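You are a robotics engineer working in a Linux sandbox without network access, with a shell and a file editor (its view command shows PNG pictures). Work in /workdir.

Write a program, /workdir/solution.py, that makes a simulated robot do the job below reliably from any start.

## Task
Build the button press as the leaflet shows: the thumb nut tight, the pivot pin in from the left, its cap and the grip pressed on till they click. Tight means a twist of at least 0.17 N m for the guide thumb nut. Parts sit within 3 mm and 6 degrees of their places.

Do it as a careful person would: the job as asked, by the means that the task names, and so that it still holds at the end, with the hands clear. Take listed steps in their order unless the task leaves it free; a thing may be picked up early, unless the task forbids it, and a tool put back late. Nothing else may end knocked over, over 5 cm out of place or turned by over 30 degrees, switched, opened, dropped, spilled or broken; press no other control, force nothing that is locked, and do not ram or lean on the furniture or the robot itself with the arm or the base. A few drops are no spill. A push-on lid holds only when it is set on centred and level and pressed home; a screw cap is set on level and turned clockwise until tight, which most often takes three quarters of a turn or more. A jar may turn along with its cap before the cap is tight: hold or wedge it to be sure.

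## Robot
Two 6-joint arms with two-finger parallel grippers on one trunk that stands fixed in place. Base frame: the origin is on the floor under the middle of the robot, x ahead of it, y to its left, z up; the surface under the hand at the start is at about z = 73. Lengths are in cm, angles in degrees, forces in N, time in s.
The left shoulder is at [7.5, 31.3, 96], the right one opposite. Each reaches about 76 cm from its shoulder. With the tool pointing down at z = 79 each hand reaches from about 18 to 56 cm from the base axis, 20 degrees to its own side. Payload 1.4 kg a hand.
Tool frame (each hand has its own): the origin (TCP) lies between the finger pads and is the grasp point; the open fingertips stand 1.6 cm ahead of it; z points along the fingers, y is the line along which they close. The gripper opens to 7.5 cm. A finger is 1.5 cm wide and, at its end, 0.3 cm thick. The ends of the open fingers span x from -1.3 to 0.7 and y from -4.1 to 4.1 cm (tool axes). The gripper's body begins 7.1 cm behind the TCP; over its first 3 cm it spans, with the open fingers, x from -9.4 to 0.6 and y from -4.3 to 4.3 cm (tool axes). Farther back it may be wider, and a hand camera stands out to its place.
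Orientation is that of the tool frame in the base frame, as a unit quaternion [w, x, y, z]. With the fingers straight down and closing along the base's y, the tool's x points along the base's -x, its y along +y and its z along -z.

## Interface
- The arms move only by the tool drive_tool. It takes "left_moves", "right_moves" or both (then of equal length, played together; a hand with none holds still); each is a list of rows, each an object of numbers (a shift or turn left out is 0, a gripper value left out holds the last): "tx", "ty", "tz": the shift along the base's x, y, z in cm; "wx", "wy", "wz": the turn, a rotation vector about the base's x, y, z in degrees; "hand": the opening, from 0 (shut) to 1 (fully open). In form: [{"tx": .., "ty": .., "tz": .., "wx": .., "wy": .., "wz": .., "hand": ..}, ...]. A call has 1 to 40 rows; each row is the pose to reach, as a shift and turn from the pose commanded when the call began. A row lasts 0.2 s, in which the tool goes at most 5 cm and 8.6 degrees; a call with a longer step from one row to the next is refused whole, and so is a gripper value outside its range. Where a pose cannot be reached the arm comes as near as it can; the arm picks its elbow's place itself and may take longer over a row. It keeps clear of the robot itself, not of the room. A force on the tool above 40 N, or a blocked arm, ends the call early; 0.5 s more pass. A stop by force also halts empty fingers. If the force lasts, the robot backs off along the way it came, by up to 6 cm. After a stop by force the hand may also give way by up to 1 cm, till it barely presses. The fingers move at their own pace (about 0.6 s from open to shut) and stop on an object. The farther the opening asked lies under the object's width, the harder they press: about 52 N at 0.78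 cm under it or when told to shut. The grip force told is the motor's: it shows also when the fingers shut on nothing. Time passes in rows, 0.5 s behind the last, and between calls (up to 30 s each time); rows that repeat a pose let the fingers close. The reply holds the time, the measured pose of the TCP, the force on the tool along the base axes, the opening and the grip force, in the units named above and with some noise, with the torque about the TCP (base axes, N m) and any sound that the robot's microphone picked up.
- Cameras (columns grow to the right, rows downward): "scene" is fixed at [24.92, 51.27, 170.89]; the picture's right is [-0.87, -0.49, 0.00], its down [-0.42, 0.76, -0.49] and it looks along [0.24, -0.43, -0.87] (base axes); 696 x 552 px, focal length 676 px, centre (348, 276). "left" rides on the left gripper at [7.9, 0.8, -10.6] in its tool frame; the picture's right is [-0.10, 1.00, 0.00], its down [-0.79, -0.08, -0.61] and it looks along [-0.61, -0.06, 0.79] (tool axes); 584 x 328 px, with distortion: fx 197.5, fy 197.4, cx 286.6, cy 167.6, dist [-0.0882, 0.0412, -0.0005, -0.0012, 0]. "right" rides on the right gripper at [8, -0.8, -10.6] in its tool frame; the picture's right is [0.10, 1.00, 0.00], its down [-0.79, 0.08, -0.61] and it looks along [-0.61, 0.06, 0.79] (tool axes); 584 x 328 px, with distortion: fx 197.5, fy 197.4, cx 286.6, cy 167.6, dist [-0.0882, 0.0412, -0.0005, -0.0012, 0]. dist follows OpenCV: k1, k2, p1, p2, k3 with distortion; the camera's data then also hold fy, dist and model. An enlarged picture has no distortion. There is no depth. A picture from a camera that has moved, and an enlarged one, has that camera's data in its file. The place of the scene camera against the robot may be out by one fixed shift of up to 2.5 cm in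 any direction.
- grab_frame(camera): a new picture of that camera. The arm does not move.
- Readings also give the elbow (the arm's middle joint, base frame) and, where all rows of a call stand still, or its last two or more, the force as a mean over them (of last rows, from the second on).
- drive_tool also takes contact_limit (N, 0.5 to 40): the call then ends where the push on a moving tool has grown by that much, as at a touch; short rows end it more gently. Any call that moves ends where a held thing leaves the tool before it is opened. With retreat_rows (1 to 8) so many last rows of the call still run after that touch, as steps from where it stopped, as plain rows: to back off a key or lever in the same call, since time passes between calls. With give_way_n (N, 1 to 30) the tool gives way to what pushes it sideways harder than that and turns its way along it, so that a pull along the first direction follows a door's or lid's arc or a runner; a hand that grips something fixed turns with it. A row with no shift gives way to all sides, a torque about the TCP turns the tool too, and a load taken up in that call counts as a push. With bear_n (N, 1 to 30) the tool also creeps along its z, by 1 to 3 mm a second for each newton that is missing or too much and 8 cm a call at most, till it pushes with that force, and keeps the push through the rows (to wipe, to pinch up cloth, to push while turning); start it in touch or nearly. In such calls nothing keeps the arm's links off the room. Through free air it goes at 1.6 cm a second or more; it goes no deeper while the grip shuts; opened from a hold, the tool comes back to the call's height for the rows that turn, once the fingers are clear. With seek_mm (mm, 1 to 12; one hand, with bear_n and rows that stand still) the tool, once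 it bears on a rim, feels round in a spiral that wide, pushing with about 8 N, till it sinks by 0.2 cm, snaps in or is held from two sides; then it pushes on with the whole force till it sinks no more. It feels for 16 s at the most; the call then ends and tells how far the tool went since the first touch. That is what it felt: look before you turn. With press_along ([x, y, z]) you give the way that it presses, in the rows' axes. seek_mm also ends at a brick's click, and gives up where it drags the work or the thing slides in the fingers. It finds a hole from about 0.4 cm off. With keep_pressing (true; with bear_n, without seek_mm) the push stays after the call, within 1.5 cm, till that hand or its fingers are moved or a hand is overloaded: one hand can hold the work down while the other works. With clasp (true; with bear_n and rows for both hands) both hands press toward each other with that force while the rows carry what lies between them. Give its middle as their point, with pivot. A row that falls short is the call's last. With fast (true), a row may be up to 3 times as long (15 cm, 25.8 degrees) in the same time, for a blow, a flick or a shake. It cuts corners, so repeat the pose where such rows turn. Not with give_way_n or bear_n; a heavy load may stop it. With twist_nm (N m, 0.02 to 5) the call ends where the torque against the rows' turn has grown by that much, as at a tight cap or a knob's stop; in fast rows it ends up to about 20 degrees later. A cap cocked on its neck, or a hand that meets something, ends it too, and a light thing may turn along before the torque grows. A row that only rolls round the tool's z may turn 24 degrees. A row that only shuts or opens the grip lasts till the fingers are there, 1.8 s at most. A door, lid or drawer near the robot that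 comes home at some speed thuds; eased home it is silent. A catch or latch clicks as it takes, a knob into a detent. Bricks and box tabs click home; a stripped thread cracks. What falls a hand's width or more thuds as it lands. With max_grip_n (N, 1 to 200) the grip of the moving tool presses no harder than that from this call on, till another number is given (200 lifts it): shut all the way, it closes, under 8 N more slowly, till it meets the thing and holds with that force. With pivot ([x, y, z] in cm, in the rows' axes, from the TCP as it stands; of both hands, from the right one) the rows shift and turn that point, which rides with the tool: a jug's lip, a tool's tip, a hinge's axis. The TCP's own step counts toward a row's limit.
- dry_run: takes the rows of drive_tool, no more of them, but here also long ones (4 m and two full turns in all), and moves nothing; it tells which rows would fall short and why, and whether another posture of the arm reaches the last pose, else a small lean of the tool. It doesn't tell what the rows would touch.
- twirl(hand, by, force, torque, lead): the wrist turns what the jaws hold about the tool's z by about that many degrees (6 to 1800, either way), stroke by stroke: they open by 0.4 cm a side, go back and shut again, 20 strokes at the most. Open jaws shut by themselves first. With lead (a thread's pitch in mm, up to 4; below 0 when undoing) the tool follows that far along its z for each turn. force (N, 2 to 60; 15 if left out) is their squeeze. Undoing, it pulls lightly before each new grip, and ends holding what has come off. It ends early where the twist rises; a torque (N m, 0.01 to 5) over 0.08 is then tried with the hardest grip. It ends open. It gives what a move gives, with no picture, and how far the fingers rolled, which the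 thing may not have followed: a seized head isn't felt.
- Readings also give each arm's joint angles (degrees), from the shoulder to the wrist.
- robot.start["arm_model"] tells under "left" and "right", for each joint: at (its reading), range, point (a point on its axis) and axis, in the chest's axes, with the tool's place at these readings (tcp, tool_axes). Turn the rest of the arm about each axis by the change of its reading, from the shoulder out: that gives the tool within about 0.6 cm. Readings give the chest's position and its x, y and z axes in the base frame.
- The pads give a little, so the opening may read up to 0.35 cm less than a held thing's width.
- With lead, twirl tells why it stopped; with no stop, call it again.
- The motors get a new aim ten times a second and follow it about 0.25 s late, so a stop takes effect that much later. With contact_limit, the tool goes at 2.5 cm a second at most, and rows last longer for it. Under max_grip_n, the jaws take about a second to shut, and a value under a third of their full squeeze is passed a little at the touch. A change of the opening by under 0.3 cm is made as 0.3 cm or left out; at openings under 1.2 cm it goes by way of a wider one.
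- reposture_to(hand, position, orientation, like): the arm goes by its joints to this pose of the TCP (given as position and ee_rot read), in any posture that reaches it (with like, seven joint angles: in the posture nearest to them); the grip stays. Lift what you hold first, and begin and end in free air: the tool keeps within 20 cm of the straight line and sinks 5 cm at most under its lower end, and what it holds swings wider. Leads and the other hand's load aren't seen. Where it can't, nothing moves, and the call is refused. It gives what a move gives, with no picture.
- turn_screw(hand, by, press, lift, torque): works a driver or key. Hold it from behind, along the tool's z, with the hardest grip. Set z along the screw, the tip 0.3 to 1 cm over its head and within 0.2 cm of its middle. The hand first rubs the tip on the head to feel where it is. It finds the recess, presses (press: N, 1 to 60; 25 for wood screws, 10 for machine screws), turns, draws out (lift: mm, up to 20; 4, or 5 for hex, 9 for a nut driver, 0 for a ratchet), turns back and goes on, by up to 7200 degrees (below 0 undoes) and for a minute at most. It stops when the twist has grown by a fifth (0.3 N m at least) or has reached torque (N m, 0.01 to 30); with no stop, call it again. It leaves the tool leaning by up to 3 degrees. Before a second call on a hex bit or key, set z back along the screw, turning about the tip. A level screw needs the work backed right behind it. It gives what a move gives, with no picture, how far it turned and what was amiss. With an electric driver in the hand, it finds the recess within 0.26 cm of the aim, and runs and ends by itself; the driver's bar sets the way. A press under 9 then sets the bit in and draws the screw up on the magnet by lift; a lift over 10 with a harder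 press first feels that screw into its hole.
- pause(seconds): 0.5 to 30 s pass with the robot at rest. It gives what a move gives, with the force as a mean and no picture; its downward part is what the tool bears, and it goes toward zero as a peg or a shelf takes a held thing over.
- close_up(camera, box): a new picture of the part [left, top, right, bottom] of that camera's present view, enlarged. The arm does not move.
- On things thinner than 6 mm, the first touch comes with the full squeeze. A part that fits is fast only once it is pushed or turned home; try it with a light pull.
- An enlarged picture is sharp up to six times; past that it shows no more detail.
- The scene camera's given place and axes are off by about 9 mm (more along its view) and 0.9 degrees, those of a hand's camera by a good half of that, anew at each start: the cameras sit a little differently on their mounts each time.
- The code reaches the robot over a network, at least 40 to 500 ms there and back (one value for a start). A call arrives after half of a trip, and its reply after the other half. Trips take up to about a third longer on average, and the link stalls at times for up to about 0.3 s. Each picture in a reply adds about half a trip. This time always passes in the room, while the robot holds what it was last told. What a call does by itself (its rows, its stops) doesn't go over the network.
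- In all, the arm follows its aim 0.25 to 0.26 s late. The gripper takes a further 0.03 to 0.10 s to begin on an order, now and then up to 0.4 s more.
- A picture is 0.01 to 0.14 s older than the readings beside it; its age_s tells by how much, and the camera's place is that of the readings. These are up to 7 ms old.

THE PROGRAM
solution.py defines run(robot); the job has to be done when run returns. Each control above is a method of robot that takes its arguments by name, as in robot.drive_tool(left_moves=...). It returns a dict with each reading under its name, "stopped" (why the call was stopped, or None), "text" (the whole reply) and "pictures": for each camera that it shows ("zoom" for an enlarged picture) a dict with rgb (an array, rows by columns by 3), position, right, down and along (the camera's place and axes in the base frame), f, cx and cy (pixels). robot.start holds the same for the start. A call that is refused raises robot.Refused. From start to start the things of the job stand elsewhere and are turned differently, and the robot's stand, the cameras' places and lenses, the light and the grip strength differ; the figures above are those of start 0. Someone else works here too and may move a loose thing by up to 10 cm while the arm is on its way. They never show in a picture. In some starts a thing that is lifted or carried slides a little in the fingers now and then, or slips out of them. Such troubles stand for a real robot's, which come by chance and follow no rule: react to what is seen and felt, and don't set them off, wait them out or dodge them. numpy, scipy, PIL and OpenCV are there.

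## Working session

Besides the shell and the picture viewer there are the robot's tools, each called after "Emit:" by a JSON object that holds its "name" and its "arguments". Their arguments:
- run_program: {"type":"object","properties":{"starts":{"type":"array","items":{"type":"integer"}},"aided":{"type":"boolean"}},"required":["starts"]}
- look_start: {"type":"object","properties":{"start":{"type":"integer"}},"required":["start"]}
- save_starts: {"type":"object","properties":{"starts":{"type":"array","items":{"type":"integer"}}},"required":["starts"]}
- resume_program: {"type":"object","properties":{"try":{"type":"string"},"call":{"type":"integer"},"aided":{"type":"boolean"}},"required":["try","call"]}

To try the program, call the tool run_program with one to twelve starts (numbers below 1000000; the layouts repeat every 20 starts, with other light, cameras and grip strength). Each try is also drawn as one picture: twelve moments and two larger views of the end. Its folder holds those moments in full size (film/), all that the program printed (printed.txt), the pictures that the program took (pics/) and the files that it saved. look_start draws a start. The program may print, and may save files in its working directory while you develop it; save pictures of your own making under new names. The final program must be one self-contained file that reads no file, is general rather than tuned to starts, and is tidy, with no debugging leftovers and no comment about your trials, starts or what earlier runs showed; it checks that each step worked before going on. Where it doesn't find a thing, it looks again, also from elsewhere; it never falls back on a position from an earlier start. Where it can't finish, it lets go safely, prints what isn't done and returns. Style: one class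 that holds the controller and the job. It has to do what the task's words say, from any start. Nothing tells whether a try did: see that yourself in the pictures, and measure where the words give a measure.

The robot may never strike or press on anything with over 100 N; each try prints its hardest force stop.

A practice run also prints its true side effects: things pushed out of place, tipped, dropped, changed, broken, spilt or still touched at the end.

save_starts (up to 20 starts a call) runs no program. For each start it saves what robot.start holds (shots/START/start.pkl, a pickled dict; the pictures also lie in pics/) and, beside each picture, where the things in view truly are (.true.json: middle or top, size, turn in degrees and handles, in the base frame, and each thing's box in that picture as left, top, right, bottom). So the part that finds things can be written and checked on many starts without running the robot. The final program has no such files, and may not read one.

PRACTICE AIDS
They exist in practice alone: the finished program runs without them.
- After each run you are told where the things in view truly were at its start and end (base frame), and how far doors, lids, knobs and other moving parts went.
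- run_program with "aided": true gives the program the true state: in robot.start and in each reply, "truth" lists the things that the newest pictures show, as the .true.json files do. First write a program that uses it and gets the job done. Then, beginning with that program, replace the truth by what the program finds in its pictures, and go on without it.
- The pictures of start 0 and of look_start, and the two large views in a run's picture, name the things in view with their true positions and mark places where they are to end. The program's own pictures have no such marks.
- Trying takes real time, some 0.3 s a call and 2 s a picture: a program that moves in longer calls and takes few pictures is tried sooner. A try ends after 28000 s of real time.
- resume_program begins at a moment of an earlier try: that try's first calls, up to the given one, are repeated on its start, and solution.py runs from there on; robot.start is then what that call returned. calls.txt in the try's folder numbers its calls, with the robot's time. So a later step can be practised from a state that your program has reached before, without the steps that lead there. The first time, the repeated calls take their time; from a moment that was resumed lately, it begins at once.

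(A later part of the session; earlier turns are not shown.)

```bash
cd /workdir; cat src/f_parts.py
```

```text
    # ------------------------------------------------------------ planning grasps

    def costs(self, hand, name, T, grasps, seating, slack=0.):
        """For each grasp: the cost of taking the part at T or of leaving it there; infinite where it can't be done."""
        part = PARTS[name]
        if seating:
            rises = [T @ shift(0, 0, RELEASE.get(name, 0.)), T @ shift(0, 0, part.depth + .5)]
        else:
            rises = [T, shift(0, 0, LIFT.get(name, 1.5)) @ T]
        tools = np.array([rises[0] @ grasps, rises[1] @ grasps, rises[0] @ grasps @ shift(0, 0, -2 if seating else -4)])
        q, spare = self.reach(hand, tools)
        spare = spare.min(0) + 3 * slack
        cost = np.where(spare > (3 if seating else 5), 2 * np.clip(1 - spare / 16, 0, 1) ** 2 + np.abs(q[0, ..., 4]) / 300, np.inf)
        if not seating:
            cost[np.abs(tools[0, ..., 2, 1]) > .1 + slack] = np.inf
        boxes = self.obstacles(hand, [name, 'arm'])
        for stage, gap in enumerate(part.width + np.array([1, 0, 1] if seating else [2, 0, 2])):
            left = np.isfinite(cost)
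            if left.any():
                share = self.room(hand, q[stage][left], gap, boxes)[0]
                cost[left] += np.where(share > -slack, 1.5 * (1 - np.minimum(share, 1)) ** 2, np.inf)
        return cost

    def options(self, hand, name, T, seating=False, kinds=slice(None)):
        """The least cost of each kind of grasp at T, and the grasp that has it."""
        grasps = GRASPS[name][kinds]
        cost = self.costs(hand, name, T, grasps, seating)
        best = np.arange(len(grasps)), cost.argmin(1)
        return cost[best], grasps[best]

    @staticmethod
    def liking(name):
        return np.abs(np.repeat(TILTS, len(GRASPS[name]) // len(TILTS)) - TILT.get(name, 25)) / 60

    def seating_costs(self, hand, name):
        return self.options(hand, name, self.frame() @ PARTS[name].seat, True)[0] + self.liking(name)

    def spots(self, name, keep_off=(), any_way=False):
        """Free places on the table where a part may be set down, each as the part's pose, and the room around them."""
        grid = np.array([(x, y, self.level()) for x in range(33, 62, 3) for y in range(-58, 41, 3)], float)
        boxes = self.obstacles('left', [name, 'arm'])[1:] + list(keep_off)
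        rests = [pose(turn(2, heading(self.frame()[:3, 0]) + a)) @ rest for rest in RESTS[name][:None if any_way else 1]
                 for a in ([0] if is_round(name, rest) else REST_TURNS.get(name, range(0, 360, 45)))]
        places = np.array([shift(grid) @ rest for rest in rests]).reshape(-1, 4, 4)
        points = apply(places, corners_of(PARTS[name].boxes))
        free = np.minimum(distance(points, boxes).min(1), 1 + points[..., 0].min(1) - TABLE_FRONT)
        return places[free > 3.5], free[free > 3.5]

    def plan(self, name, hands=SIDE, detour=DETOUR, keep_off=None):
        """The first leg of the best way to a part's seat: hand, grasp, and a place to set it down on the way or None.

        With keep_off, the part is only to be moved to a handy place outside those boxes."""
        takes = {hand: self.options(hand, name, self.loose[name]) for hand in SIDE}
        seats = {hand: self.seating_costs(hand, name) if keep_off is None else self.liking(name) for hand in hands}
        plans = [((takes[hand][0] + seat).min(), hand, takes[hand][1][(takes[hand][0] + seat).argmin()], None)
                 for hand, seat in seats.items() if keep_off is None] + [(np.inf,)]
        least = detour + min(cost.min() for cost, _ in takes.values()) + min(seat.min() for seat in seats.values())
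        for any_way in (False, True):
            places, free = self.spots(name, keep_off or (), any_way)
            ranks = self.reach_hints(name, places, takes, seats) - free / 9 + self.random.random(len(free))
            for tried, place in enumerate(places[np.argsort(ranks)][:40]):
                if min(plan[0] for plan in plans) < least + .7 + .1 * tried:
                    break
                onward = min(self.leg(hand, name, place, seat)[0] for hand, seat in seats.items())
                for hand, (take, grasps) in takes.items() if np.isfinite(onward) else ():
                    cost, kind, grasp = self.leg(hand, name, place, take)
                    plans.append((detour + cost + onward, hand, grasps[kind], place @ grasp @ inverse(grasps[kind])))
            best = min(plans, key=lambda plan: plan[0])
            if np.isfinite(best[0]):
                return best[1:]
        if keep_off is None:
            return self.plan(name, SIDE, 0, ())
        raise Trouble(f'there is no way to take the {name}')

    def leg(self, hand, name, place, other_end):
        """The best grasp at a place on the table, given what each kind of grasp costs at the leg's other end."""
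        kinds = np.argsort(other_end)[:10]
        kinds = kinds[np.isfinite(other_end[kinds])]
        if not len(kinds):
            return np.inf, 0, np.eye(4)
        cost, grasps = self.options(hand, name, place, False, kinds)
        best = (cost + other_end[kinds]).argmin()
        return cost[best] + other_end[kinds[best]], kinds[best], grasps[best]

    def reach_hints(self, name, places, takes, seats):
        """A quick guess, by reach alone, of what a detour by each place costs."""
        total = 0
        for ends in ({hand: take[0] for hand, take in takes.items()}, seats):
            hints = []
            for hand, cost in ends.items():
                kinds = np.argsort(cost)[:6]
                tools = places[:, None, None] @ GRASPS[name][kinds, ::2]
                spare = np.where(np.abs(tools[..., 2, 1]) < .2, self.reach(hand, tools)[1], -99).max(2)
                hints.append((np.minimum(cost[kinds], 50) + np.clip(2 - spare / 10, 0, 9) ** 2).min(1))
            total = total + np.min(hints, 0)
        return total

    # ------------------------------------------------------------ taking a part

    def see_loose(self, name, T, view, reach, rises=(0,)):
        """A loose part's pose as a view shows it within reach of T, or None."""
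        middle, upright, view = middle_of(name), is_round(name, T), self.covered(view, name)
        guesses = [shift(0, 0, rise) @ swung(T, middle, a) for a in ((0,) if upright or reach < 1 else (0, -8, 8)) for rise in rises]
        match = search(PARTS[name].shape, guesses, view, reach, level_trust(T, 1, .01 if upright else 8), middle, True, tries=3 + len(guesses))
        return match.pose if self.worth(name, match, view) > .33 else None

    def see_held(self, hand, camera=None):
        """Corrects the estimates from a view of the part in a hand, by default that of its own camera."""
        name, camera = self.held[hand][0], camera or hand
        part, T = PARTS[name], self.load(hand)
        ends = apply(T, [(0, 0, 0), np.array(part.hold) + Z])
        view = self.covered(self.look(camera, ends.mean(0), 1.8 + np.linalg.norm(ends[1] - ends[0]) / 2), name)
        pinch, closing, best = apply(T, np.array(part.hold) + .7 * Z), self.tool(hand)[:3, 1], None
        for turns, cm, degrees in (([0], .2, 2.5), ([0, -7, 7, -15, 15, -25, 25], .5, 4)):
            trust = np.linalg.inv(self.slip(hand, cm, degrees) + np.diag([.1, .1, .1, .3, .3, .3]) ** 2)
            guesses = pose(rotation(np.outer(turns, closing)), pinch) @ shift(-pinch) @ T
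            match = search(part.shape, guesses, view, 2.5 * cm, trust, part.hold, tries=3 + len(turns))
            if match.count > 25 and match.score > (.3 if best is None else best.score + .04):
                best = match
            if match.score > .42 or camera != hand:
                break
        if best is None:
            return False
        measured = inverse(view['camera']) @ best.pose
        sight = inverse(measured)[:3, 3]
        floor = np.diag([.02, .02, .02, .3, .3, .3]) ** 2
        floor[:3, :3] += np.outer(sight, sight) * .013 ** 2
        floor[3:, 3:] += np.eye(3) - np.outer(unit(sight), unit(sight))
        for _ in range(2):
            if self.learn(lambda state: inverse(self.camera(camera, state)) @ self.load(hand, state), measured, best.information, floor):
                return True
            if best.score < .4:
                break
            self.unsettle_load(hand, .5, 10)
        return False

    def clear_of(self, hand, q):
        """Parks the other arm if it is near that posture of this one."""
        if self.room(hand, q, FULL_GAP, self.arm_boxes(OTHER[hand]))[1] < 3.5:
            self.park(OTHER[hand])

    def take(self, hand, name, grasp):
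        """Takes a loose part; returns False if it is not where it was thought to be."""
        part, place = PARTS[name], self.loose[name]
        gap = part.width + 2
        q = self.reach(hand, place @ grasp @ shift(0, 0, -4))[0]
        self.clear_of(hand, q)
        self.travel(hand, q, gap)
        for back, reach, rises in ((1.8, 2., (0, -.5, .5)), (0, .6, (0,))):
            view = self.look(hand, apply(place, middle_of(name)), 1.5 + back / 2 + size_of(name) / 2)
            seen = self.see_loose(name, place, view, reach, rises)
            if seen is None and back:
                self.forget(name)
                return False
            place = place if seen is None else seen
            self.loose[name] = levelled(self.loose[name], place)
            T = place @ grasp
            if self.reach(hand, T)[1] < 0:
                return False
            self.slide(hand, T @ shift(0, 0, -back), 1.)
            self.settle(hand, T @ shift(0, 0, -back), (0, 0, 1), within=.25 if back else .12, tries=3)
        self.set_gap(hand, 0, max_grip_n=SQUEEZE.get(name, 200))
        if not -.45 < self.gap[hand] - part.width < .25:
            self.set_gap(hand, gap)
            return False
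        del self.loose[name]
        self.note_load(hand, name, place)
        self.slide(hand, shift(0, 0, LIFT.get(name, 1.5) + .5) @ self.tool(hand), .6, free=False)
        self.check_load(hand)
        self.see_held(hand)
        return True

    def fitting(self, hand, T, seating):
        """The pose T, turned about the part's axis so that it suits the present grasp; None if no turn does."""
        name = self.held[hand][0]
        spins = pose(turn(2, np.arange(-180, 180, 5.) if PARTS[name].spins is None else [0]))
        cost = self.costs(hand, name, T, spins @ inverse(self.in_hand(hand)), seating, .7)
        return T @ spins[cost.argmin()] if np.isfinite(cost.min()) else None

    def carry(self, hand, T):
        """Takes the held part to a pose in free air."""
        q = self.reach(hand, T @ inverse(self.in_hand(hand)))[0]
        self.clear_of(hand, q)
        self.travel(hand, q)
        self.check_load(hand)
        self.unsettle_load(hand, .06, .7)

    def let_go(self, hand):
        """Takes the load off the arm and opens the fingers; returns where the part is left."""
        name = self.held[hand][0]
        T = self.load(hand)
        self.follow(hand, self.joints(hand)[None], free=False)
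        self.set_gap(hand, PARTS[name].width + 1.2)
        del self.held[hand]
        return T

    def set_down(self, hand, place=None, keep_off=()):
        """Sets the held part down at a place on the table, or else at the nearest free one."""
        name = self.held[hand][0]
        places = self.spots(name, keep_off, True)[0]
        near = self.place_of(name) if place is None else place
        laid_out = np.abs(places[:, 2, 2] - RESTS[name][0][2, 2]) < .1
        places = places[np.argsort(np.linalg.norm(places[:, :3, 3] - near[:3, 3], axis=1) - 25 * laid_out)][:300]
        fits = (self.fitting(hand, T, False) for T in ([] if place is None else [place]) + list(places))
        place = next((T for T in fits if T is not None), None)
        if place is None:
            raise Trouble(f'no place to set the {name} down')
        self.carry(hand, shift(0, 0, 1.5) @ place)
        self.see_held(hand)
        tools = shift(np.outer([1.1, .7, .4, .1, -.1, -.3, -.3, -.3], Z)) @ place @ inverse(self.in_hand(hand))
        self.push(hand, tools, (0, 0, 0), np.outer([0, 0, 0, .5, 1, 1.5, 2, 2], -Z))
        self.loose[name] = levelled(place, self.let_go(hand))
        self.faint.discard(name)
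        self.slide(hand, self.tool(hand) @ shift(0, 0, -3), .8)

    def fetch(self, name, hands=SIDE):
        """Gets a part into a hand that can seat it; returns the hand and the seat, turned to suit the grasp."""
        detour = DETOUR
        for _ in range(7):
            hand, grasp, place = self.plan(name, hands, detour)
            if not self.take(hand, name, grasp):
                self.survey()
                continue
            seat = self.fitting(hand, self.frame() @ PARTS[name].seat, True) if place is None else None
            if seat is not None:
                return hand, inverse(self.frame()) @ seat
            self.set_down(hand, place)
            detour *= 2
        raise Trouble(f'the {name} could not be taken')

    # ------------------------------------------------------------ bringing a part to its seat

    def over_seat(self, hand, seat, height):
        """The tool pose that has the held part that high over a seat (given in the frame's axes)."""
        return self.frame() @ seat @ shift(np.multiply.outer(height, Z)) @ inverse(self.in_hand(hand))

    def off_seat(self, hand, seat):
        """The held part's shift and turn from a seat, in the seat's axes."""
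        return between(self.frame() @ seat, self.load(hand))

    def sight(self, hand, seat, height):
        """Looks at the frame and at the held part, with both hands' cameras where the other one has them in view."""
        self.check_load(hand)
        point, helper = apply(self.frame() @ seat, (0, 0, height)), OTHER[hand]
        seen = self.see_frame(self.look(hand, point, 12 if self.held[hand][0] == 'lever' else 7))
        self.see_held(hand)
        ray = apply(inverse(self.camera(helper)), point)
        if np.abs(ray[:2]).max() < .8 * ray[2] < 30 and self.see_frame(self.look(helper, point, 8)):
            self.see_held(hand, helper)
        elif not seen and not self.see_frame(self.look(hand, point, 12), 3):
            raise Lost('frame')

    def approach(self, hand, seat, height):
        """Carries the held part over its seat and has the other hand watch."""
        part = PARTS[self.held[hand][0]]
        self.carry(hand, self.frame() @ seat @ shift(0, 0, height + 1))
        marks = apply(self.frame() @ seat, [(0, 0, height + rise) for rise in (.2, .6, 1.1, .8 + part.hold[2] / 2)])
        self.watch(hand, marks[1], marks)

    def align(self, hand, seat, height, within, looks=2):
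        """Brings the held part over a seat by sight."""
        for _ in range(looks):
            self.sight(hand, seat, height)
            off = self.off_seat(hand, seat) - [0, 0, height, 0, 0, 0]
            T = self.over_seat(hand, seat, height)
            if self.reach(hand, T)[1] < -1:
                raise Trouble(f'the {hand} hand cannot reach the place of the {self.held[hand][0]}')
            far = np.linalg.norm(off[:3]) > .5 or np.linalg.norm(off[3:]) > 3
            if far:
                self.slide(hand, T, .5)
            self.settle(hand, T, self.in_hand(hand)[:3, 3], (self.frame() @ seat)[:3, 2], within)
            if not far:
                return

    def stroke(self, hand, seat, keys):
        """Moves the held part by keys of: rows, shift and turn from the seat, and force, all in the seat's axes."""
        keys = np.array([np.r_[0, self.off_seat(hand, seat), 0, 0, 0], *keys], float)
        marks = np.cumsum(keys[:, 0])
        rows = np.array([np.interp(np.arange(1, marks[-1] + 1), marks, column) for column in keys.T[1:]]).T
        T, P = self.frame() @ seat, self.in_hand(hand)
        self.push(hand, nudge(T, rows[:, :6]) @ inverse(P), P[:3, 3], rows[:, 6:] @ T[:3, :3].T)
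        self.check_load(hand)
        self.unsettle_load(hand, .04, .7)
        return self.off_seat(hand, seat)

    def leanings(self, hand, seat, height):
        """Directions across the seat in which there is room to lean the held part, the surest first."""
        name = self.held[hand][0]
        ahead = heading(inverse(self.in_hand(hand))[:3, 2])
        ways = turn(2, ahead + np.array([90, -90] if name == 'lever' else [90, -90, 180, 135, -135, 0]))[..., 0]
        leans = np.c_[0 * ways + height * Z, np.cross(Z, ways) * ENTRY[name][1]]
        q, spare = self.reach(hand, nudge(self.frame() @ seat, leans) @ inverse(self.in_hand(hand)))
        share = np.minimum(self.room(hand, q, self.gap[hand], self.obstacles(hand))[0], spare / 4)
        return ways[np.argsort(-np.minimum(share, .3), kind='stable')[:max(2, (share > 0).sum())]]

    def lean_in(self, hand, seat, mouth, way):
        """Leaning, the held part dips into its seat's mouth, is pushed against the wall and comes upright."""
        back, lean = ENTRY[self.held[hand][0]]
        self.stroke(hand, seat, [np.r_[rows, (mouth + height) * Z - way * back * behind, np.cross(Z, way) * lean * share, way * push - press * Z]
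                                 for rows, behind, height, share, push, press in [
                                     (3, 1, .5, 1, 0, 0), (4, 1, 0, 1, 0, 3), (1, 1, 0, 1, 0, 4), (4, 0, -.1, 1, 1.8, 4),
                                     (1, 0, -.1, 1, 1.8, 4), (6, 0, -.1, -.2, 1, 4), (2, 0, -.2, 0, 0, 3)]])

    def rock(self, hand, seat, newtons=4., twist=0.):
        """Wobbles the held part about its leading end while it is pushed along its seat's axis."""
        height = self.off_seat(hand, seat)[2] - .1
        keys = [np.r_[1, 0, 0, height, 2.5 * np.cos(a), 2.5 * np.sin(a), twist * np.sin(a / 2), 0, 0, -newtons]
                for a in np.arange(12) * np.pi / 3]
        return self.stroke(hand, seat, keys + [np.r_[2, 0, 0, height, 0, 0, 0, 0, 0, -newtons]])

    def enter(self, hand, seat, mouth, tries=9):
        """Feels the held part into its seat's mouth: straight at first, and leaning if that fails."""
        name = self.held[hand][0]
        deep = mouth - ENTERED.get(name, .4)
        for attempt in range(tries):
            self.align(hand, seat, mouth + .3, .06)
            if attempt and attempt % 2 == 0:
                ways = self.leanings(hand, seat, mouth)
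                self.lean_in(hand, seat, mouth, ways[(attempt // 2 - 1) % len(ways)])
            else:
                aim, axis = seat @ shift(self.random.normal(size=3) * [.1, .1, 0] * (attempt > 1)), (self.frame() @ seat)[:3, 2]
                self.correct(hand, self.over_seat(hand, aim, mouth - .15), self.in_hand(hand)[:3, 3], axis, force=-axis)
            off = self.off_seat(hand, seat)
            for least in (-.2, .1, .2):
                if deep < off[2] < mouth - least and np.hypot(*off[:2]) < .6:
                    off = self.rock(hand, seat, twist=3 * (name == 'guide'))
            if off[2] <= deep and np.hypot(*off[:2]) < .45:
                return
            self.slide(hand, self.over_seat(hand, seat @ shift(off[:3] * [1, 1, 0]), mouth + .7), .4, free=False)
        raise Trouble(f'the {name} does not go in')

    def lower(self, hand, seat, height, tries=3, newtons=3., twist=0.):
        """Pushes the held part along its seat's axis, rocking it where it sticks; tells whether it got to the height."""
        for attempt in range(tries):
            off = self.rock(hand, seat, newtons + attempt, twist) if attempt else self.off_seat(hand, seat)
            key = np.r_[off[:2] * .5, height, 0, 0, 0, 0, 0, -newtons]
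            if off[2] > height + .12:
                off = self.stroke(hand, seat, [np.r_[3 + int(1.5 * (off[2] - height)), key], np.r_[2, key]])
            if off[2] < height + .15:
                break
        return off[2] < height + .3

    # ------------------------------------------------------------ pressing a part home with both hands

    def strength(self, hand, q, way):
        """The force with which a hand can push that way before its aim leads it too far."""
        lead = give(hand, q, PINCH, 30 * way)
        return 30 * MOST_LEAD / np.abs(lead).max() if self.spare_angle(hand, q + lead) > -1 else 0.

    def grasp_worth(self, hand, grasps, gap, without, way=None, enough=20):
        """For tool poses in the frame's axes: how well the hand gets there and pushes that way; 0 where it can't."""
        q, spare = self.reach(hand, np.array([self.frame() @ grasps @ shift(0, 0, -back) for back in (0, 2.5)]))
        able, worth = np.flatnonzero((spare.min(0) > 3) & (np.abs(q[0, :, 4]) < 72)), np.zeros(len(grasps))
        for i, room in zip(able, self.room(hand, q[:, able], gap, self.obstacles(hand, without))[0].min(0) if len(able) else ()):
            if room > -.1:
                force = enough if way is None else min(self.strength(hand, q[0, i], way), enough)
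                worth[i] = force + 6 * min(room, 1) + min(spare[:, i].min(), 12) / 4 + self.random.random()
        return worth

    @staticmethod
    def best_of(worths, grasps):
        hand = max(worths, key=lambda hand: worths[hand].max())
        if worths[hand].max() < 15:
            raise Trouble('no hand can take hold of the press')
        return hand, grasps[worths[hand].argmax()]

    def go_over(self, hand, grasp, gap, back, alone=True):
        """Brings a hand to back cm short of a tool pose in the frame's axes, and looks at the frame from there."""
        q = self.reach(hand, self.frame() @ grasp @ shift(0, 0, -back))[0]
        if alone:
            self.clear_of(hand, q)
        self.travel(hand, q, gap)
        point = apply(self.frame() @ grasp, PINCH)
        if not self.see_frame(self.look(hand, point, 10), .5) and not self.see_frame(self.look(hand, point, 20), 2.):
            self.check_frame()

    def close_on(self, hand, grasp, width):
        self.slide(hand, self.frame() @ grasp, .7)
        self.settle(hand, self.frame() @ grasp, PINCH, within=.1)
        self.set_gap(hand, 0, max_grip_n=200)
        if abs(self.gap[hand] - width) > .5:
            raise Trouble(f'the {hand} hand did not get hold')

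    def brace(self, hand, name, way, enough):
        """Closes a hand on a seated part, in a posture from which it can push that way."""
        part = PARTS[name]
        grasps = part.seat @ GRASPS[name].reshape(-1, 4, 4)
        grasp = self.best_of({hand: self.grasp_worth(hand, grasps, part.width + 1.2, [name], way, enough)}, grasps)[1]
        self.go_over(hand, grasp, part.width + 1.4, 2.5, False)
        self.close_on(hand, grasp, part.width)

    def press(self, hand, way, helper, counter, share, levels):
        """One hand pushes ever harder, and the other with a share of that the counter way; tells whether it snapped."""
        starts = {arm: self.tool(arm) for arm in SIDE}
        most = self.strength(helper, self.joints(helper), counter)
        self.heard = ''
        for level in levels:
            forces = level * np.array([.2, .45, .7, .9, 1, 1, 1, .75, .5, .25, 0, 0])
            holds = np.clip(share(np.maximum(forces, np.roll(forces, -1) * (forces > 0))), 0, most)
            self.drive({hand: self.pushing(hand, starts[hand], PINCH, np.outer(forces, way)),
                        helper: self.pushing(helper, starts[helper], PINCH, np.outer(holds, counter))})
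            if self.snapped() or max(np.linalg.norm((self.tool(arm) - starts[arm])[:3, 3]) for arm in SIDE) > 2.5:
                break
        return self.snapped()

    def snapped(self):
        return 'snap' in self.heard or 'click' in self.heard
```

```bash
cd /workdir; cat src/g_haul.py src/h_job.py
```

```text
    # ------------------------------------------------------------ hauling the frame to where both hands can work on it

    def in_the_way(self, frames, name):
        """How near a loose part comes to the base of the frame at each of its poses."""
        corners = corners_of(boxes_at(self.loose[name], PARTS[name].boxes))
        corners[:, 2] = self.level() + 2
        return distance(apply(inverse(frames), np.unique(corners.round(1), axis=0)), [box_of(*WOOD[:2], (-9, 20))]).min(-1)

    def haul_way(self):
        """Stances on the frame's way home: clear of what must stay, and past as few loose parts as may be."""
        start = stance_of(self.frame())
        staying = [*self.fixtures, *boxes_at(self.loose['block'], PARTS['block'].boxes), box_of((0, TABLE_FRONT), (-99, 99), (0, 99))]
        parts = [name for name in self.loose if name != 'block']

        def costs(ways):
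            stances = np.concatenate([np.linspace(ways[:, i], ways[:, i + 1], 8, axis=1) for i in range(3)], 1)
            frames = frame_at(stances, self.level())
            tight = np.maximum(3 - distance(apply(frames, BASE_RIM), staying, 3.).min(-1), 0)
            swept = sum(np.clip(4 - self.in_the_way(frames, name).min(1), 0, 1.5) for name in parts)
            far = np.maximum(np.hypot(stances[..., 0] - 6, 30 - np.abs(stances[..., 1])) - 52, 0).mean(1)
            off = np.c_[ways[:, -1, :2] - HOME[:2], wrap(ways[:, -1, 2] - HOME[2])] / HOME_SPREAD
            length = np.linalg.norm(np.diff(ways, axis=1) * STANCE_CM, axis=2).sum(1)
            return (tight ** 3).mean(1) * 3 + tight.max(1) + swept + far / 3 + 2 * (off ** 4).sum(1) + (off ** 2).sum(1) + length / 8

        swing, found = wrap(HOME[2] - start[2]), []
        for degrees in [swing, swing, swing - 360 * np.sign(swing) * (abs(swing) > 140)]:
            way = np.linspace(start, [*HOME[:2], start[2] + degrees], 4)
            for width in (8, 6, 5, 4, 3, 2, 2, 1, 1):
                ways = way + self.random.normal(size=(150, 4, 3)) * width / STANCE_CM * [[0], [1], [1], [.4]] * self.random.random((150, 4, 1))
                ways[0] = way
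                cost = costs(ways)
                way = ways[cost.argmin()]
            found.append((cost.min(), way))
        way = min(found, key=lambda entry: entry[0])[1]
        marks = np.r_[0, np.cumsum(np.linalg.norm(np.diff(way, axis=0) * STANCE_CM, axis=1) + 1e-9)]
        return np.array([np.interp(np.linspace(0, marks[-1], 2 + int(marks[-1])), marks, column) for column in way.T]).T

    def haul_loads(self, hand, frames, grasp):
        """For each step from one pose of the frame to the next: the easiest wrench on it, and its share of what the hand bears."""
        feet = apply(frames, FEET)
        wrenches, efforts = [], []
        for before, T, at, to in zip(frames, frames @ grasp, feet, feet[1:]):
            q = joints_for(hand, T)[0]
            forces = np.r_[[-Z], Z - FRICTION * unit(to - at)]
            arms = np.r_[[apply(before, FRAME_MIDDLE + .8 * Y)], at] - T[:3, 3]
            choices = -FOOT_LOADS @ np.c_[forces, np.cross(arms, forces) / 100]
            J = jacobian(hand, q, (0, 0, 0))
            leads = np.degrees(choices @ np.r_[np.degrees(J[:3]) / 100, J[3:]] / STIFFNESS)
            shares = np.c_[leads / MOST_LEAD, choices[:, 3:] @ T[:3, :3] / GRASP_BEARS]
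            effort = (shares ** 6).sum(1) ** (1 / 6) + (self.spare_angle(hand, q + leads) < 0)
            wrenches.append(choices[effort.argmin()])
            efforts.append(effort.min())
        return np.array(wrenches), np.array(efforts)

    def haul_grasp(self, way):
        """The hand and the grasp on the frame that take it farthest along a way with ease, and how many stances that is."""
        frames, plans = frame_at(way[:41], self.level()), []
        for hand in SIDE:
            q, spare = self.reach(hand, frames[:, None] @ HAUL_GRASPS)
            q_back, spare_back = self.reach(hand, frames[0] @ HAUL_GRASPS @ shift(0, 0, -4))
            able = np.logical_and.accumulate((spare > 3) & (np.abs(q[..., 4]) < 65) & (spare_back > 2))
            others = self.obstacles(hand, ['arm', 'frame'])
            for i in np.flatnonzero(able[1]):
                if self.room(hand, np.array([q[0, i], q_back[i]]), 7., boxes_at(frames[0], FRAME_BOXES))[0].min() > .3:
                    count = np.logical_and.accumulate(able[:, i] & (self.room(hand, q[:, i], 7., others)[1] > 1)).sum()
                    if count > 1:
                        efforts = np.repeat(self.haul_loads(hand, frames[:count:2] if count > 2 else frames[:2], HAUL_GRASPS[i])[1], 2)
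                        steps = np.arange(1, count)
                        worst = np.maximum.accumulate(np.resize(np.r_[efforts, efforts[-1]], count - 1))
                        cost = worst + 1.5 * np.maximum(worst - .85, 0) + 2.5 * (1 / steps - 1 / len(way)) + self.random.random() / 20
                        plans.append((cost.min(), hand, HAUL_GRASPS[i], steps[cost.argmin()] + 1))
        if not plans:
            raise Trouble('no hand reaches the frame')
        return min(plans, key=lambda plan: plan[0])[1:]

    def haul(self, way):
        """Takes the frame by its top, bears part of its weight and slides it some way."""
        hand, grasp, count = self.haul_grasp(way)
        before = self.frame()
        q = self.reach(hand, before @ grasp @ shift(0, 0, -4))[0]
        self.clear_of(hand, q)
        self.travel(hand, q, 7.)
        if not self.see_frame(self.look(hand, apply(before, (0, 3, 17)), 11), 1.) or np.abs(between(before, self.frame())).max() > 2.5:
            return
        self.slide(hand, self.frame() @ grasp, 1.)
        self.settle(hand, self.frame() @ grasp, within=.2)
        self.set_gap(hand, 0, max_grip_n=200)
        if abs(self.gap[hand] - 3.75) < .5:
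            self.drag(hand, way[:count] + np.outer(.7 ** np.arange(count), stance_gap(way[0], stance_of(self.frame()))))
        self.follow(hand, self.joints(hand)[None], free=False)
        self.set_gap(hand, FULL_GAP)
        self.slide(hand, self.tool(hand) @ shift(0, 0, -3), 1., free=False)

    def drag(self, hand, way):
        """Slides the held frame through stances, aiming farther ahead where it lags."""
        grasp, level = inverse(self.frame()) @ self.tool(hand), self.level()
        wrenches = self.haul_loads(hand, frame_at(way, level), grasp)[0]
        rows = [(0, wrenches[0] * share) for share in (.3, .6, .85)] + list(enumerate(wrenches, 1))
        rows += rows[-1:] * 5
        ahead, here = np.zeros(3), way[0]
        for first in range(0, len(rows), 7):
            steps, loads = map(np.array, zip(*rows[first:first + 7]))
            done = self.push(hand, frame_at(way[steps] + ahead, level) @ grasp, (0, 0, 0), loads[:, :3], loads[:, 3:])
            T = self.tool(hand)
            R = turn(2, heading(T[:3, 1]) - heading(grasp[:3, 1]))
            here = stance_of(pose(R, T[:3, 3] - R @ grasp[:3, 3]))
            behind = stance_gap(here, way[steps[-1]])
            if not done or np.linalg.norm(behind * STANCE_CM) > 4.5 or self.gap[hand] < 3:
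                break
            ahead += .6 * behind
        if done:
            self.push(hand, self.tool(hand), (0, 0, 0), np.outer([.6, .3, 0], loads[-1, :3]), np.outer([.6, .3, 0], loads[-1, 3:]))
        self.unsettle_frame(1.5, 5, frame_at(here, level))

    def clear_away(self, name, keep_off=()):
        """Sets a loose part down at a free place where it is easy to take."""
        hand, grasp, place = self.plan(name, SIDE, 0, keep_off)
        if self.take(hand, name, grasp):
            self.set_down(hand, place, keep_off)

    def bring_home(self):
        """Brings the frame to where both hands can work on it, and first clears its way."""
        way = None
        for _ in range(25):
            here = stance_of(self.frame())
            if (np.abs(stance_gap(here, HOME)) < .8 * HOME_SPREAD).all():
                return
            if way is None or np.linalg.norm(stance_gap(here, way) * STANCE_CM, axis=1).min() > 3.5:
                way = self.haul_way()
            way = way[np.linalg.norm(stance_gap(here, way) * STANCE_CM, axis=1).argmin():]
            if len(way) < 3:
                return
            frames = frame_at(way, self.level())
            hindering = [name for name in self.loose if name != 'block' and self.hinders(frames, name)]
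            try:
                if hindering:
                    self.clear_away(hindering[0], [box for T in frames[::-2] for box in boxes_at(T, FRAME_BOXES[:1])])
                else:
                    self.haul(way)
            except Trouble as trouble:
                self.recover(trouble)
            self.survey()
        raise Trouble('the frame could not be brought within reach')

    def hinders(self, frames, name):
        near = self.in_the_way(frames, name)
        return near.min() < min(2.5, near[0] - .3) or near[-1] < 2.5

    # ------------------------------------------------------------ the steps of the leaflet

    def leave(self, hand):
        """Leaves the held part at its seat and draws the hand back."""
        name = self.held[hand][0]
        self.let_go(hand)
        self.seated[name] = PARTS[name].seat
        self.slide(hand, self.tool(hand) @ shift(0, 0, -2.5), .6)

    def insert(self, name):
        """Puts a part into its hole or over its stud."""
        hand, seat = self.fetch(name, ['left'] if name == 'pin' else SIDE)
        self.approach(hand, seat, PARTS[name].depth)
        self.enter(hand, seat, PARTS[name].depth)
        if not self.lower(hand, seat, RELEASE.get(name, 0.), 4, twist=4 * (name == 'guide')):
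            raise Trouble(f'the {name} sticks')
        self.leave(hand)

    def put_spring(self, name):
        hand, seat = self.fetch(name)
        self.approach(hand, seat, 0)
        self.align(hand, seat, .35, .07, 3)
        self.stroke(hand, seat, [(rows, 0, 0, -.1, 0, 0, 0, 0, 0, -.7) for rows in (3, 2)])
        self.leave(hand)

    def put_ram(self, name):
        """The ram passes through the spring, which stands loose, and then into the bush."""
        hand, seat = self.fetch(name)
        self.approach(hand, seat, PARTS[name].depth)
        self.align(hand, seat, 9.6, .1, 3)
        self.stroke(hand, seat, [(6, 0, 0, 7.2, 0, 0, 0, 0, 0, 0)])
        self.align(hand, seat, 7.1, .07)
        self.stroke(hand, seat, [(5, 0, 0, 5.5, 0, 0, 0, 0, 0, -1.5)])
        if not self.lower(hand, seat, .3, 4, 2):
            raise Trouble('the ram sticks')
        self.leave(hand)

    def put_lever(self, name):
        """The lever dips into the fork with one edge first, and is laid down with its hole in line with the fork's."""
        hand, seat = self.fetch(name)
        self.approach(hand, seat, PARTS[name].depth)
        for side in (1, -1, 1, -1):
            self.align(hand, seat, 2.9, .1)
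            keys = [(3, -.2, 2.8, 8, 0, 0), (4, -.2, 2.2, 8, 0, 1), (4, 0, 2, 8, 1.5, 1), (5, 0, 1.6, 0, .7, 1), (4, 0, .6, 0, 0, .5)]
            if self.stroke(hand, seat, [(rows, side * x, 0, z, 0, side * lean, 0, side * push, 0, -press)
                                        for rows, x, z, lean, push, press in keys])[2] < 1.6:
                self.align(hand, seat, .25, .06, 3)
                self.stroke(hand, seat, [(rows, 0, 0, -.1, 0, 0, 0, 0, 0, 0) for rows in (3, 2)])
                return self.leave(hand)
            self.slide(hand, self.over_seat(hand, seat, 3.2), .4, free=False)
        raise Trouble('the lever does not go into the fork')

    def put_cap(self, name):
        """The left hand backs the pin while the right one puts the cap on its end."""
        hand, seat = self.fetch(name, ['right'])
        self.approach(hand, seat, PARTS[name].depth)
        self.align(hand, seat, 1.6, .1)
        across = self.frame()[:3, 0]
        self.brace('left', 'pin', across, 32)
        self.enter(hand, seat, PARTS[name].depth)
        self.lower(hand, seat, .1)
        if self.press(hand, -across, 'left', across, lambda force: force - 2, (14, 20, 26)):
            self.fast.add(name)
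        self.leave(hand)
        self.unhand('left')

    def unhand(self, hand):
        self.follow(hand, self.joints(hand)[None], free=False)
        self.set_gap(hand, self.gap[hand] + 1.4)
        self.slide(hand, self.tool(hand) @ shift(0, 0, -2.5), .6)

    def snap_cap(self):
        """Squeezes the pin's head and the cap between the fingers of one hand."""
        grasps = pose(tool_axes(*np.meshgrid([90, -90], np.arange(-60, 76, 5.))), PIVOT + .2 * X).reshape(-1, 4, 4) @ shift(-PINCH)
        hand, grasp = self.best_of({hand: self.grasp_worth(hand, grasps, FULL_GAP, ['pin', 'cap', 'arm']) for hand in SIDE}, grasps)
        self.go_over(hand, grasp, FULL_GAP, 3.5)
        for back in (2.2, 0):
            self.see_frame(self.look(hand, apply(self.frame(), PIVOT), 7))
            self.slide(hand, self.frame() @ grasp @ shift(0, 0, -back), .4, free=back > 0)
            if back:
                self.settle(hand, self.frame() @ grasp @ shift(0, 0, -back), (0, 0, 1.6), self.tool(hand)[:3, 2], .05, 6)
        self.heard = ''
        if np.linalg.norm((self.frame() @ grasp - self.tool(hand))[:3, 3]) < .6:
            self.set_gap(hand, 0, max_grip_n=200)
            self.note(self.robot.pause(seconds=.5))
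        snapped = self.snapped()
        self.set_gap(hand, FULL_GAP)
        self.slide(hand, self.tool(hand) @ shift(0, 0, -3), .5)
        return snapped

    def snap_grip(self):
        """One hand pushes the grip along the rod while the other holds the base down, lest the frame tip."""
        back = self.frame()[:3, 1]
        knob = PARTS['grip'].seat @ grasp_table(KNOB).reshape(-1, 4, 4)
        ends = []
        for hand in SIDE:
            pushes = self.grasp_worth(hand, knob, KNOB.width + 1.2, ['grip', 'arm'], back, 48)
            holds = self.grasp_worth(OTHER[hand], BASE_HOLDS @ shift(0, 0, -.5), 0, ['arm'], -Z, 42)
            for i in np.argsort(-pushes)[:12]:
                boxes = self.arm_boxes(hand, self.reach(hand, self.frame() @ knob[i])[0])
                apart = self.room(OTHER[hand], self.reach(OTHER[hand], self.frame() @ BASE_HOLDS)[0], 0, boxes)[1] > 1.5
                ends.append((pushes[i] + (holds * apart).max(), hand, knob[i], BASE_HOLDS[(holds * apart).argmax()]))
        _, hand, grasp, hold = max(ends, key=lambda end: end[0])
        helper = OTHER[hand]
        self.park(hand)
        self.go_over(helper, hold, 0, 2)
        self.slide(helper, self.frame() @ hold @ shift(0, 0, -.2), .5)
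        self.push(helper, self.frame() @ hold, FINGERTIP, np.outer([1, 3, 3], -Z))
        self.go_over(hand, grasp, KNOB.width + 1.4, 2.5, False)
        self.close_on(hand, grasp, KNOB.width)
        snapped = self.press(hand, back, helper, -Z, lambda force: 1.3 * force - 7, (22, 27, 31, 35, 39, 43))
        self.unhand(hand)
        self.slide(helper, shift(0, 0, 2.5) @ self.tool(helper), .6)
        return snapped

    def nut_strokes(self):
        """The hand, and its grasps on the nut from the start of a stroke to its end."""
        T, plans = self.frame() @ PARTS['nut'].seat @ shift(0, 0, .25), []
        for hand in SIDE:
            cost = self.costs(hand, 'nut', T, GRASPS['nut'], True)
            for count in range(4, 12):
                worst = np.max([np.roll(cost, -k, 1) for k in range(count + 1)], 0) + np.abs(TILTS)[:, None] / 90 - count / 6
                tilt, spin = np.unravel_index(worst.argmin(), worst.shape)
                plans.append((worst.min(), hand, TILTS[tilt], spin * 10 - 180 + np.arange(2 * count, -1, -1) * 5.))
        cost, hand, tilt, spins = min(plans, key=lambda plan: plan[0])
        if not np.isfinite(cost):
            raise Trouble('there is no room to turn the nut')
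        return hand, inverse(self.frame()) @ T @ grasp_poses(PARTS['nut'], np.full(len(spins), tilt), spins)

    def tighten_nut(self):
        """Turns the nut down stroke by stroke till it twice stands a twist well over the one asked for."""
        hand, grasps = self.nut_strokes()
        wide = PARTS['nut'].width + .8
        self.go_over(hand, grasps[-1], wide + .4, 2.5)
        self.slide(hand, self.frame() @ grasps[-1], .6)
        stops = 0
        for stroke in range(int(3600 / (5 * len(grasps)))):
            qs = self.reach(hand, self.frame() @ grasps)[0]
            back = forward(hand, self.aims_for(hand, np.r_[self.joints(hand)[None], qs[::-2], qs[:1]])[0])
            self.drive({hand: back}, {hand: np.r_[[wide] * (len(back) - 1), 0]}, max_grip_n=50 if stops else 25)
            if abs(self.gap[hand] - PARTS['nut'].width) > .45:
                break
            done = self.follow(hand, qs[1:], free=False, twist_nm=FIRM_TWIST if stops else .15)
            early = np.linalg.norm(between(self.frame() @ grasps[-1], self.tool(hand))[3:]) > 2.5 * len(grasps) - 5
            stops = 0 if done else stops + (early or not stops)
            if stops > 2:
                break
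            if stroke % 8 == 7:
                self.see_frame(self.look(hand, apply(self.frame(), STUD), 9))
        self.unhand(hand)
        return stops > 2

    def see_seated(self, name):
        """Looks at a part that was left at its seat; returns how high over it the part is, or None if it is not there."""
        part, marks = PARTS[name], apply(self.place_of(name), core_of(name))
        point = apply(self.place_of(name), np.array(part.hold) * [0, 0, 1])
        marks = marks[distance(marks, boxes_at(self.frame(), FRAME_BOXES)) > .1]
        for attempt in range(3):
            hand = self.view_from_near(point, marks, [*self.seated])
            if not self.see_frame(self.look(hand, point, 9), 1.):
                continue
            T, view = self.place_of(name), self.covered(self.look(hand, point, 3.5 + 2 * (name in ('lever', 'guide'))), name)
            trust = trust_of(.15, .15, .4, 2, 2, 2)
            match = max((fit(part.shape, T @ shift(0, 0, rise), view, trust, (6, 3, 1)) for rise in np.arange(0, 1.3, .2)), key=lambda m: m.score)
            off = between(T, match.pose)
            if match.score > .38 and match.count > 25 and np.abs(off[:2]).max() < .3:
                return off[2]

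    def do_step(self, name):
        """Puts a part on, checks it and makes it fast."""
        if name not in self.seated:
            dict(spring=self.put_spring, ram=self.put_ram, lever=self.put_lever, cap=self.put_cap).get(name, self.insert)(name)
        height = self.see_seated(name)
        if height is None or height > (.9 if name == 'nut' else .3):
            self.forget(name)
            raise Lost(f'the {name} is not at its place')
        fasten = dict(nut=self.tighten_nut, cap=self.snap_cap, grip=self.snap_grip).get(name)
        if fasten and name not in self.fast and not fasten():
            raise Trouble(f'the {name} is not fast')
        self.fast.add(name)

    def recover(self, trouble):
        """Frees the hands after a step that did not work."""
        print('trying again, as', trouble)
        for hand in SIDE:
            if hand in self.held:
                self.withdraw(hand)
                self.set_down(hand)
            elif self.gap[hand] > .5 and self.reply.get(hand + '_gripper_force', 0) > 5:
                self.unhand(hand)

    def withdraw(self, hand):
        """Draws the held part out of its seat, if it is in it."""
        part = PARTS[self.held[hand][0]]
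        seat = self.frame() @ part.seat
        off = apply(inverse(seat), self.load(hand)[:3, 3])
        if np.hypot(*off[:2]) < 1.5 and -1 < off[2] < part.depth + .7:
            self.slide(hand, shift(seat[:3, 2] * (part.depth + 1 - off[2])) @ self.tool(hand), .4, free=False)
            self.check_load(hand)

    def get_ready(self):
        """Finds the frame and what stands around, learns the arms' errors and finds the parts."""
        self.fixtures = [box_of((TABLE_FRONT, 120), (-40, 25), (TABLE, TABLE + 24))]
        for hand in SIDE:
            self.park(hand)
        self.find_frame()
        self.see_surroundings()
        for hand in SIDE:
            self.persist(self.calibrate, hand, remedy=self.check_frame)
            self.park(hand)
        self.see_surroundings()
        self.persist(self.survey)
        self.see_surroundings()

    def persist(self, task, *arguments, remedy=None):
        """Does a task, and after trouble frees the hands, looks around and tries again."""
        trouble = None
        for _ in range(6):
            try:
                if trouble:
                    self.recover(trouble)
                    (remedy or self.survey)()
                return task(*arguments)
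            except Trouble as new:
                trouble = new
        raise trouble

    def build(self):
        try:
            if not self.loose:
                self.get_ready()
            if not self.seated:
                self.persist(self.bring_home)
            for name in STEPS:
                if name in self.fast:
                    continue
                self.persist(self.survey)
                self.persist(self.do_step, name)
            print('The press is built.')
        except (Trouble, self.robot.Refused) as trouble:
            print(f'Stopped, as {trouble}. Not done:', ', '.join(name for name in STEPS if name not in self.fast))
        for hand in SIDE:
            self.park(hand)


def run(robot):
    PressBuilder(robot).build()
```

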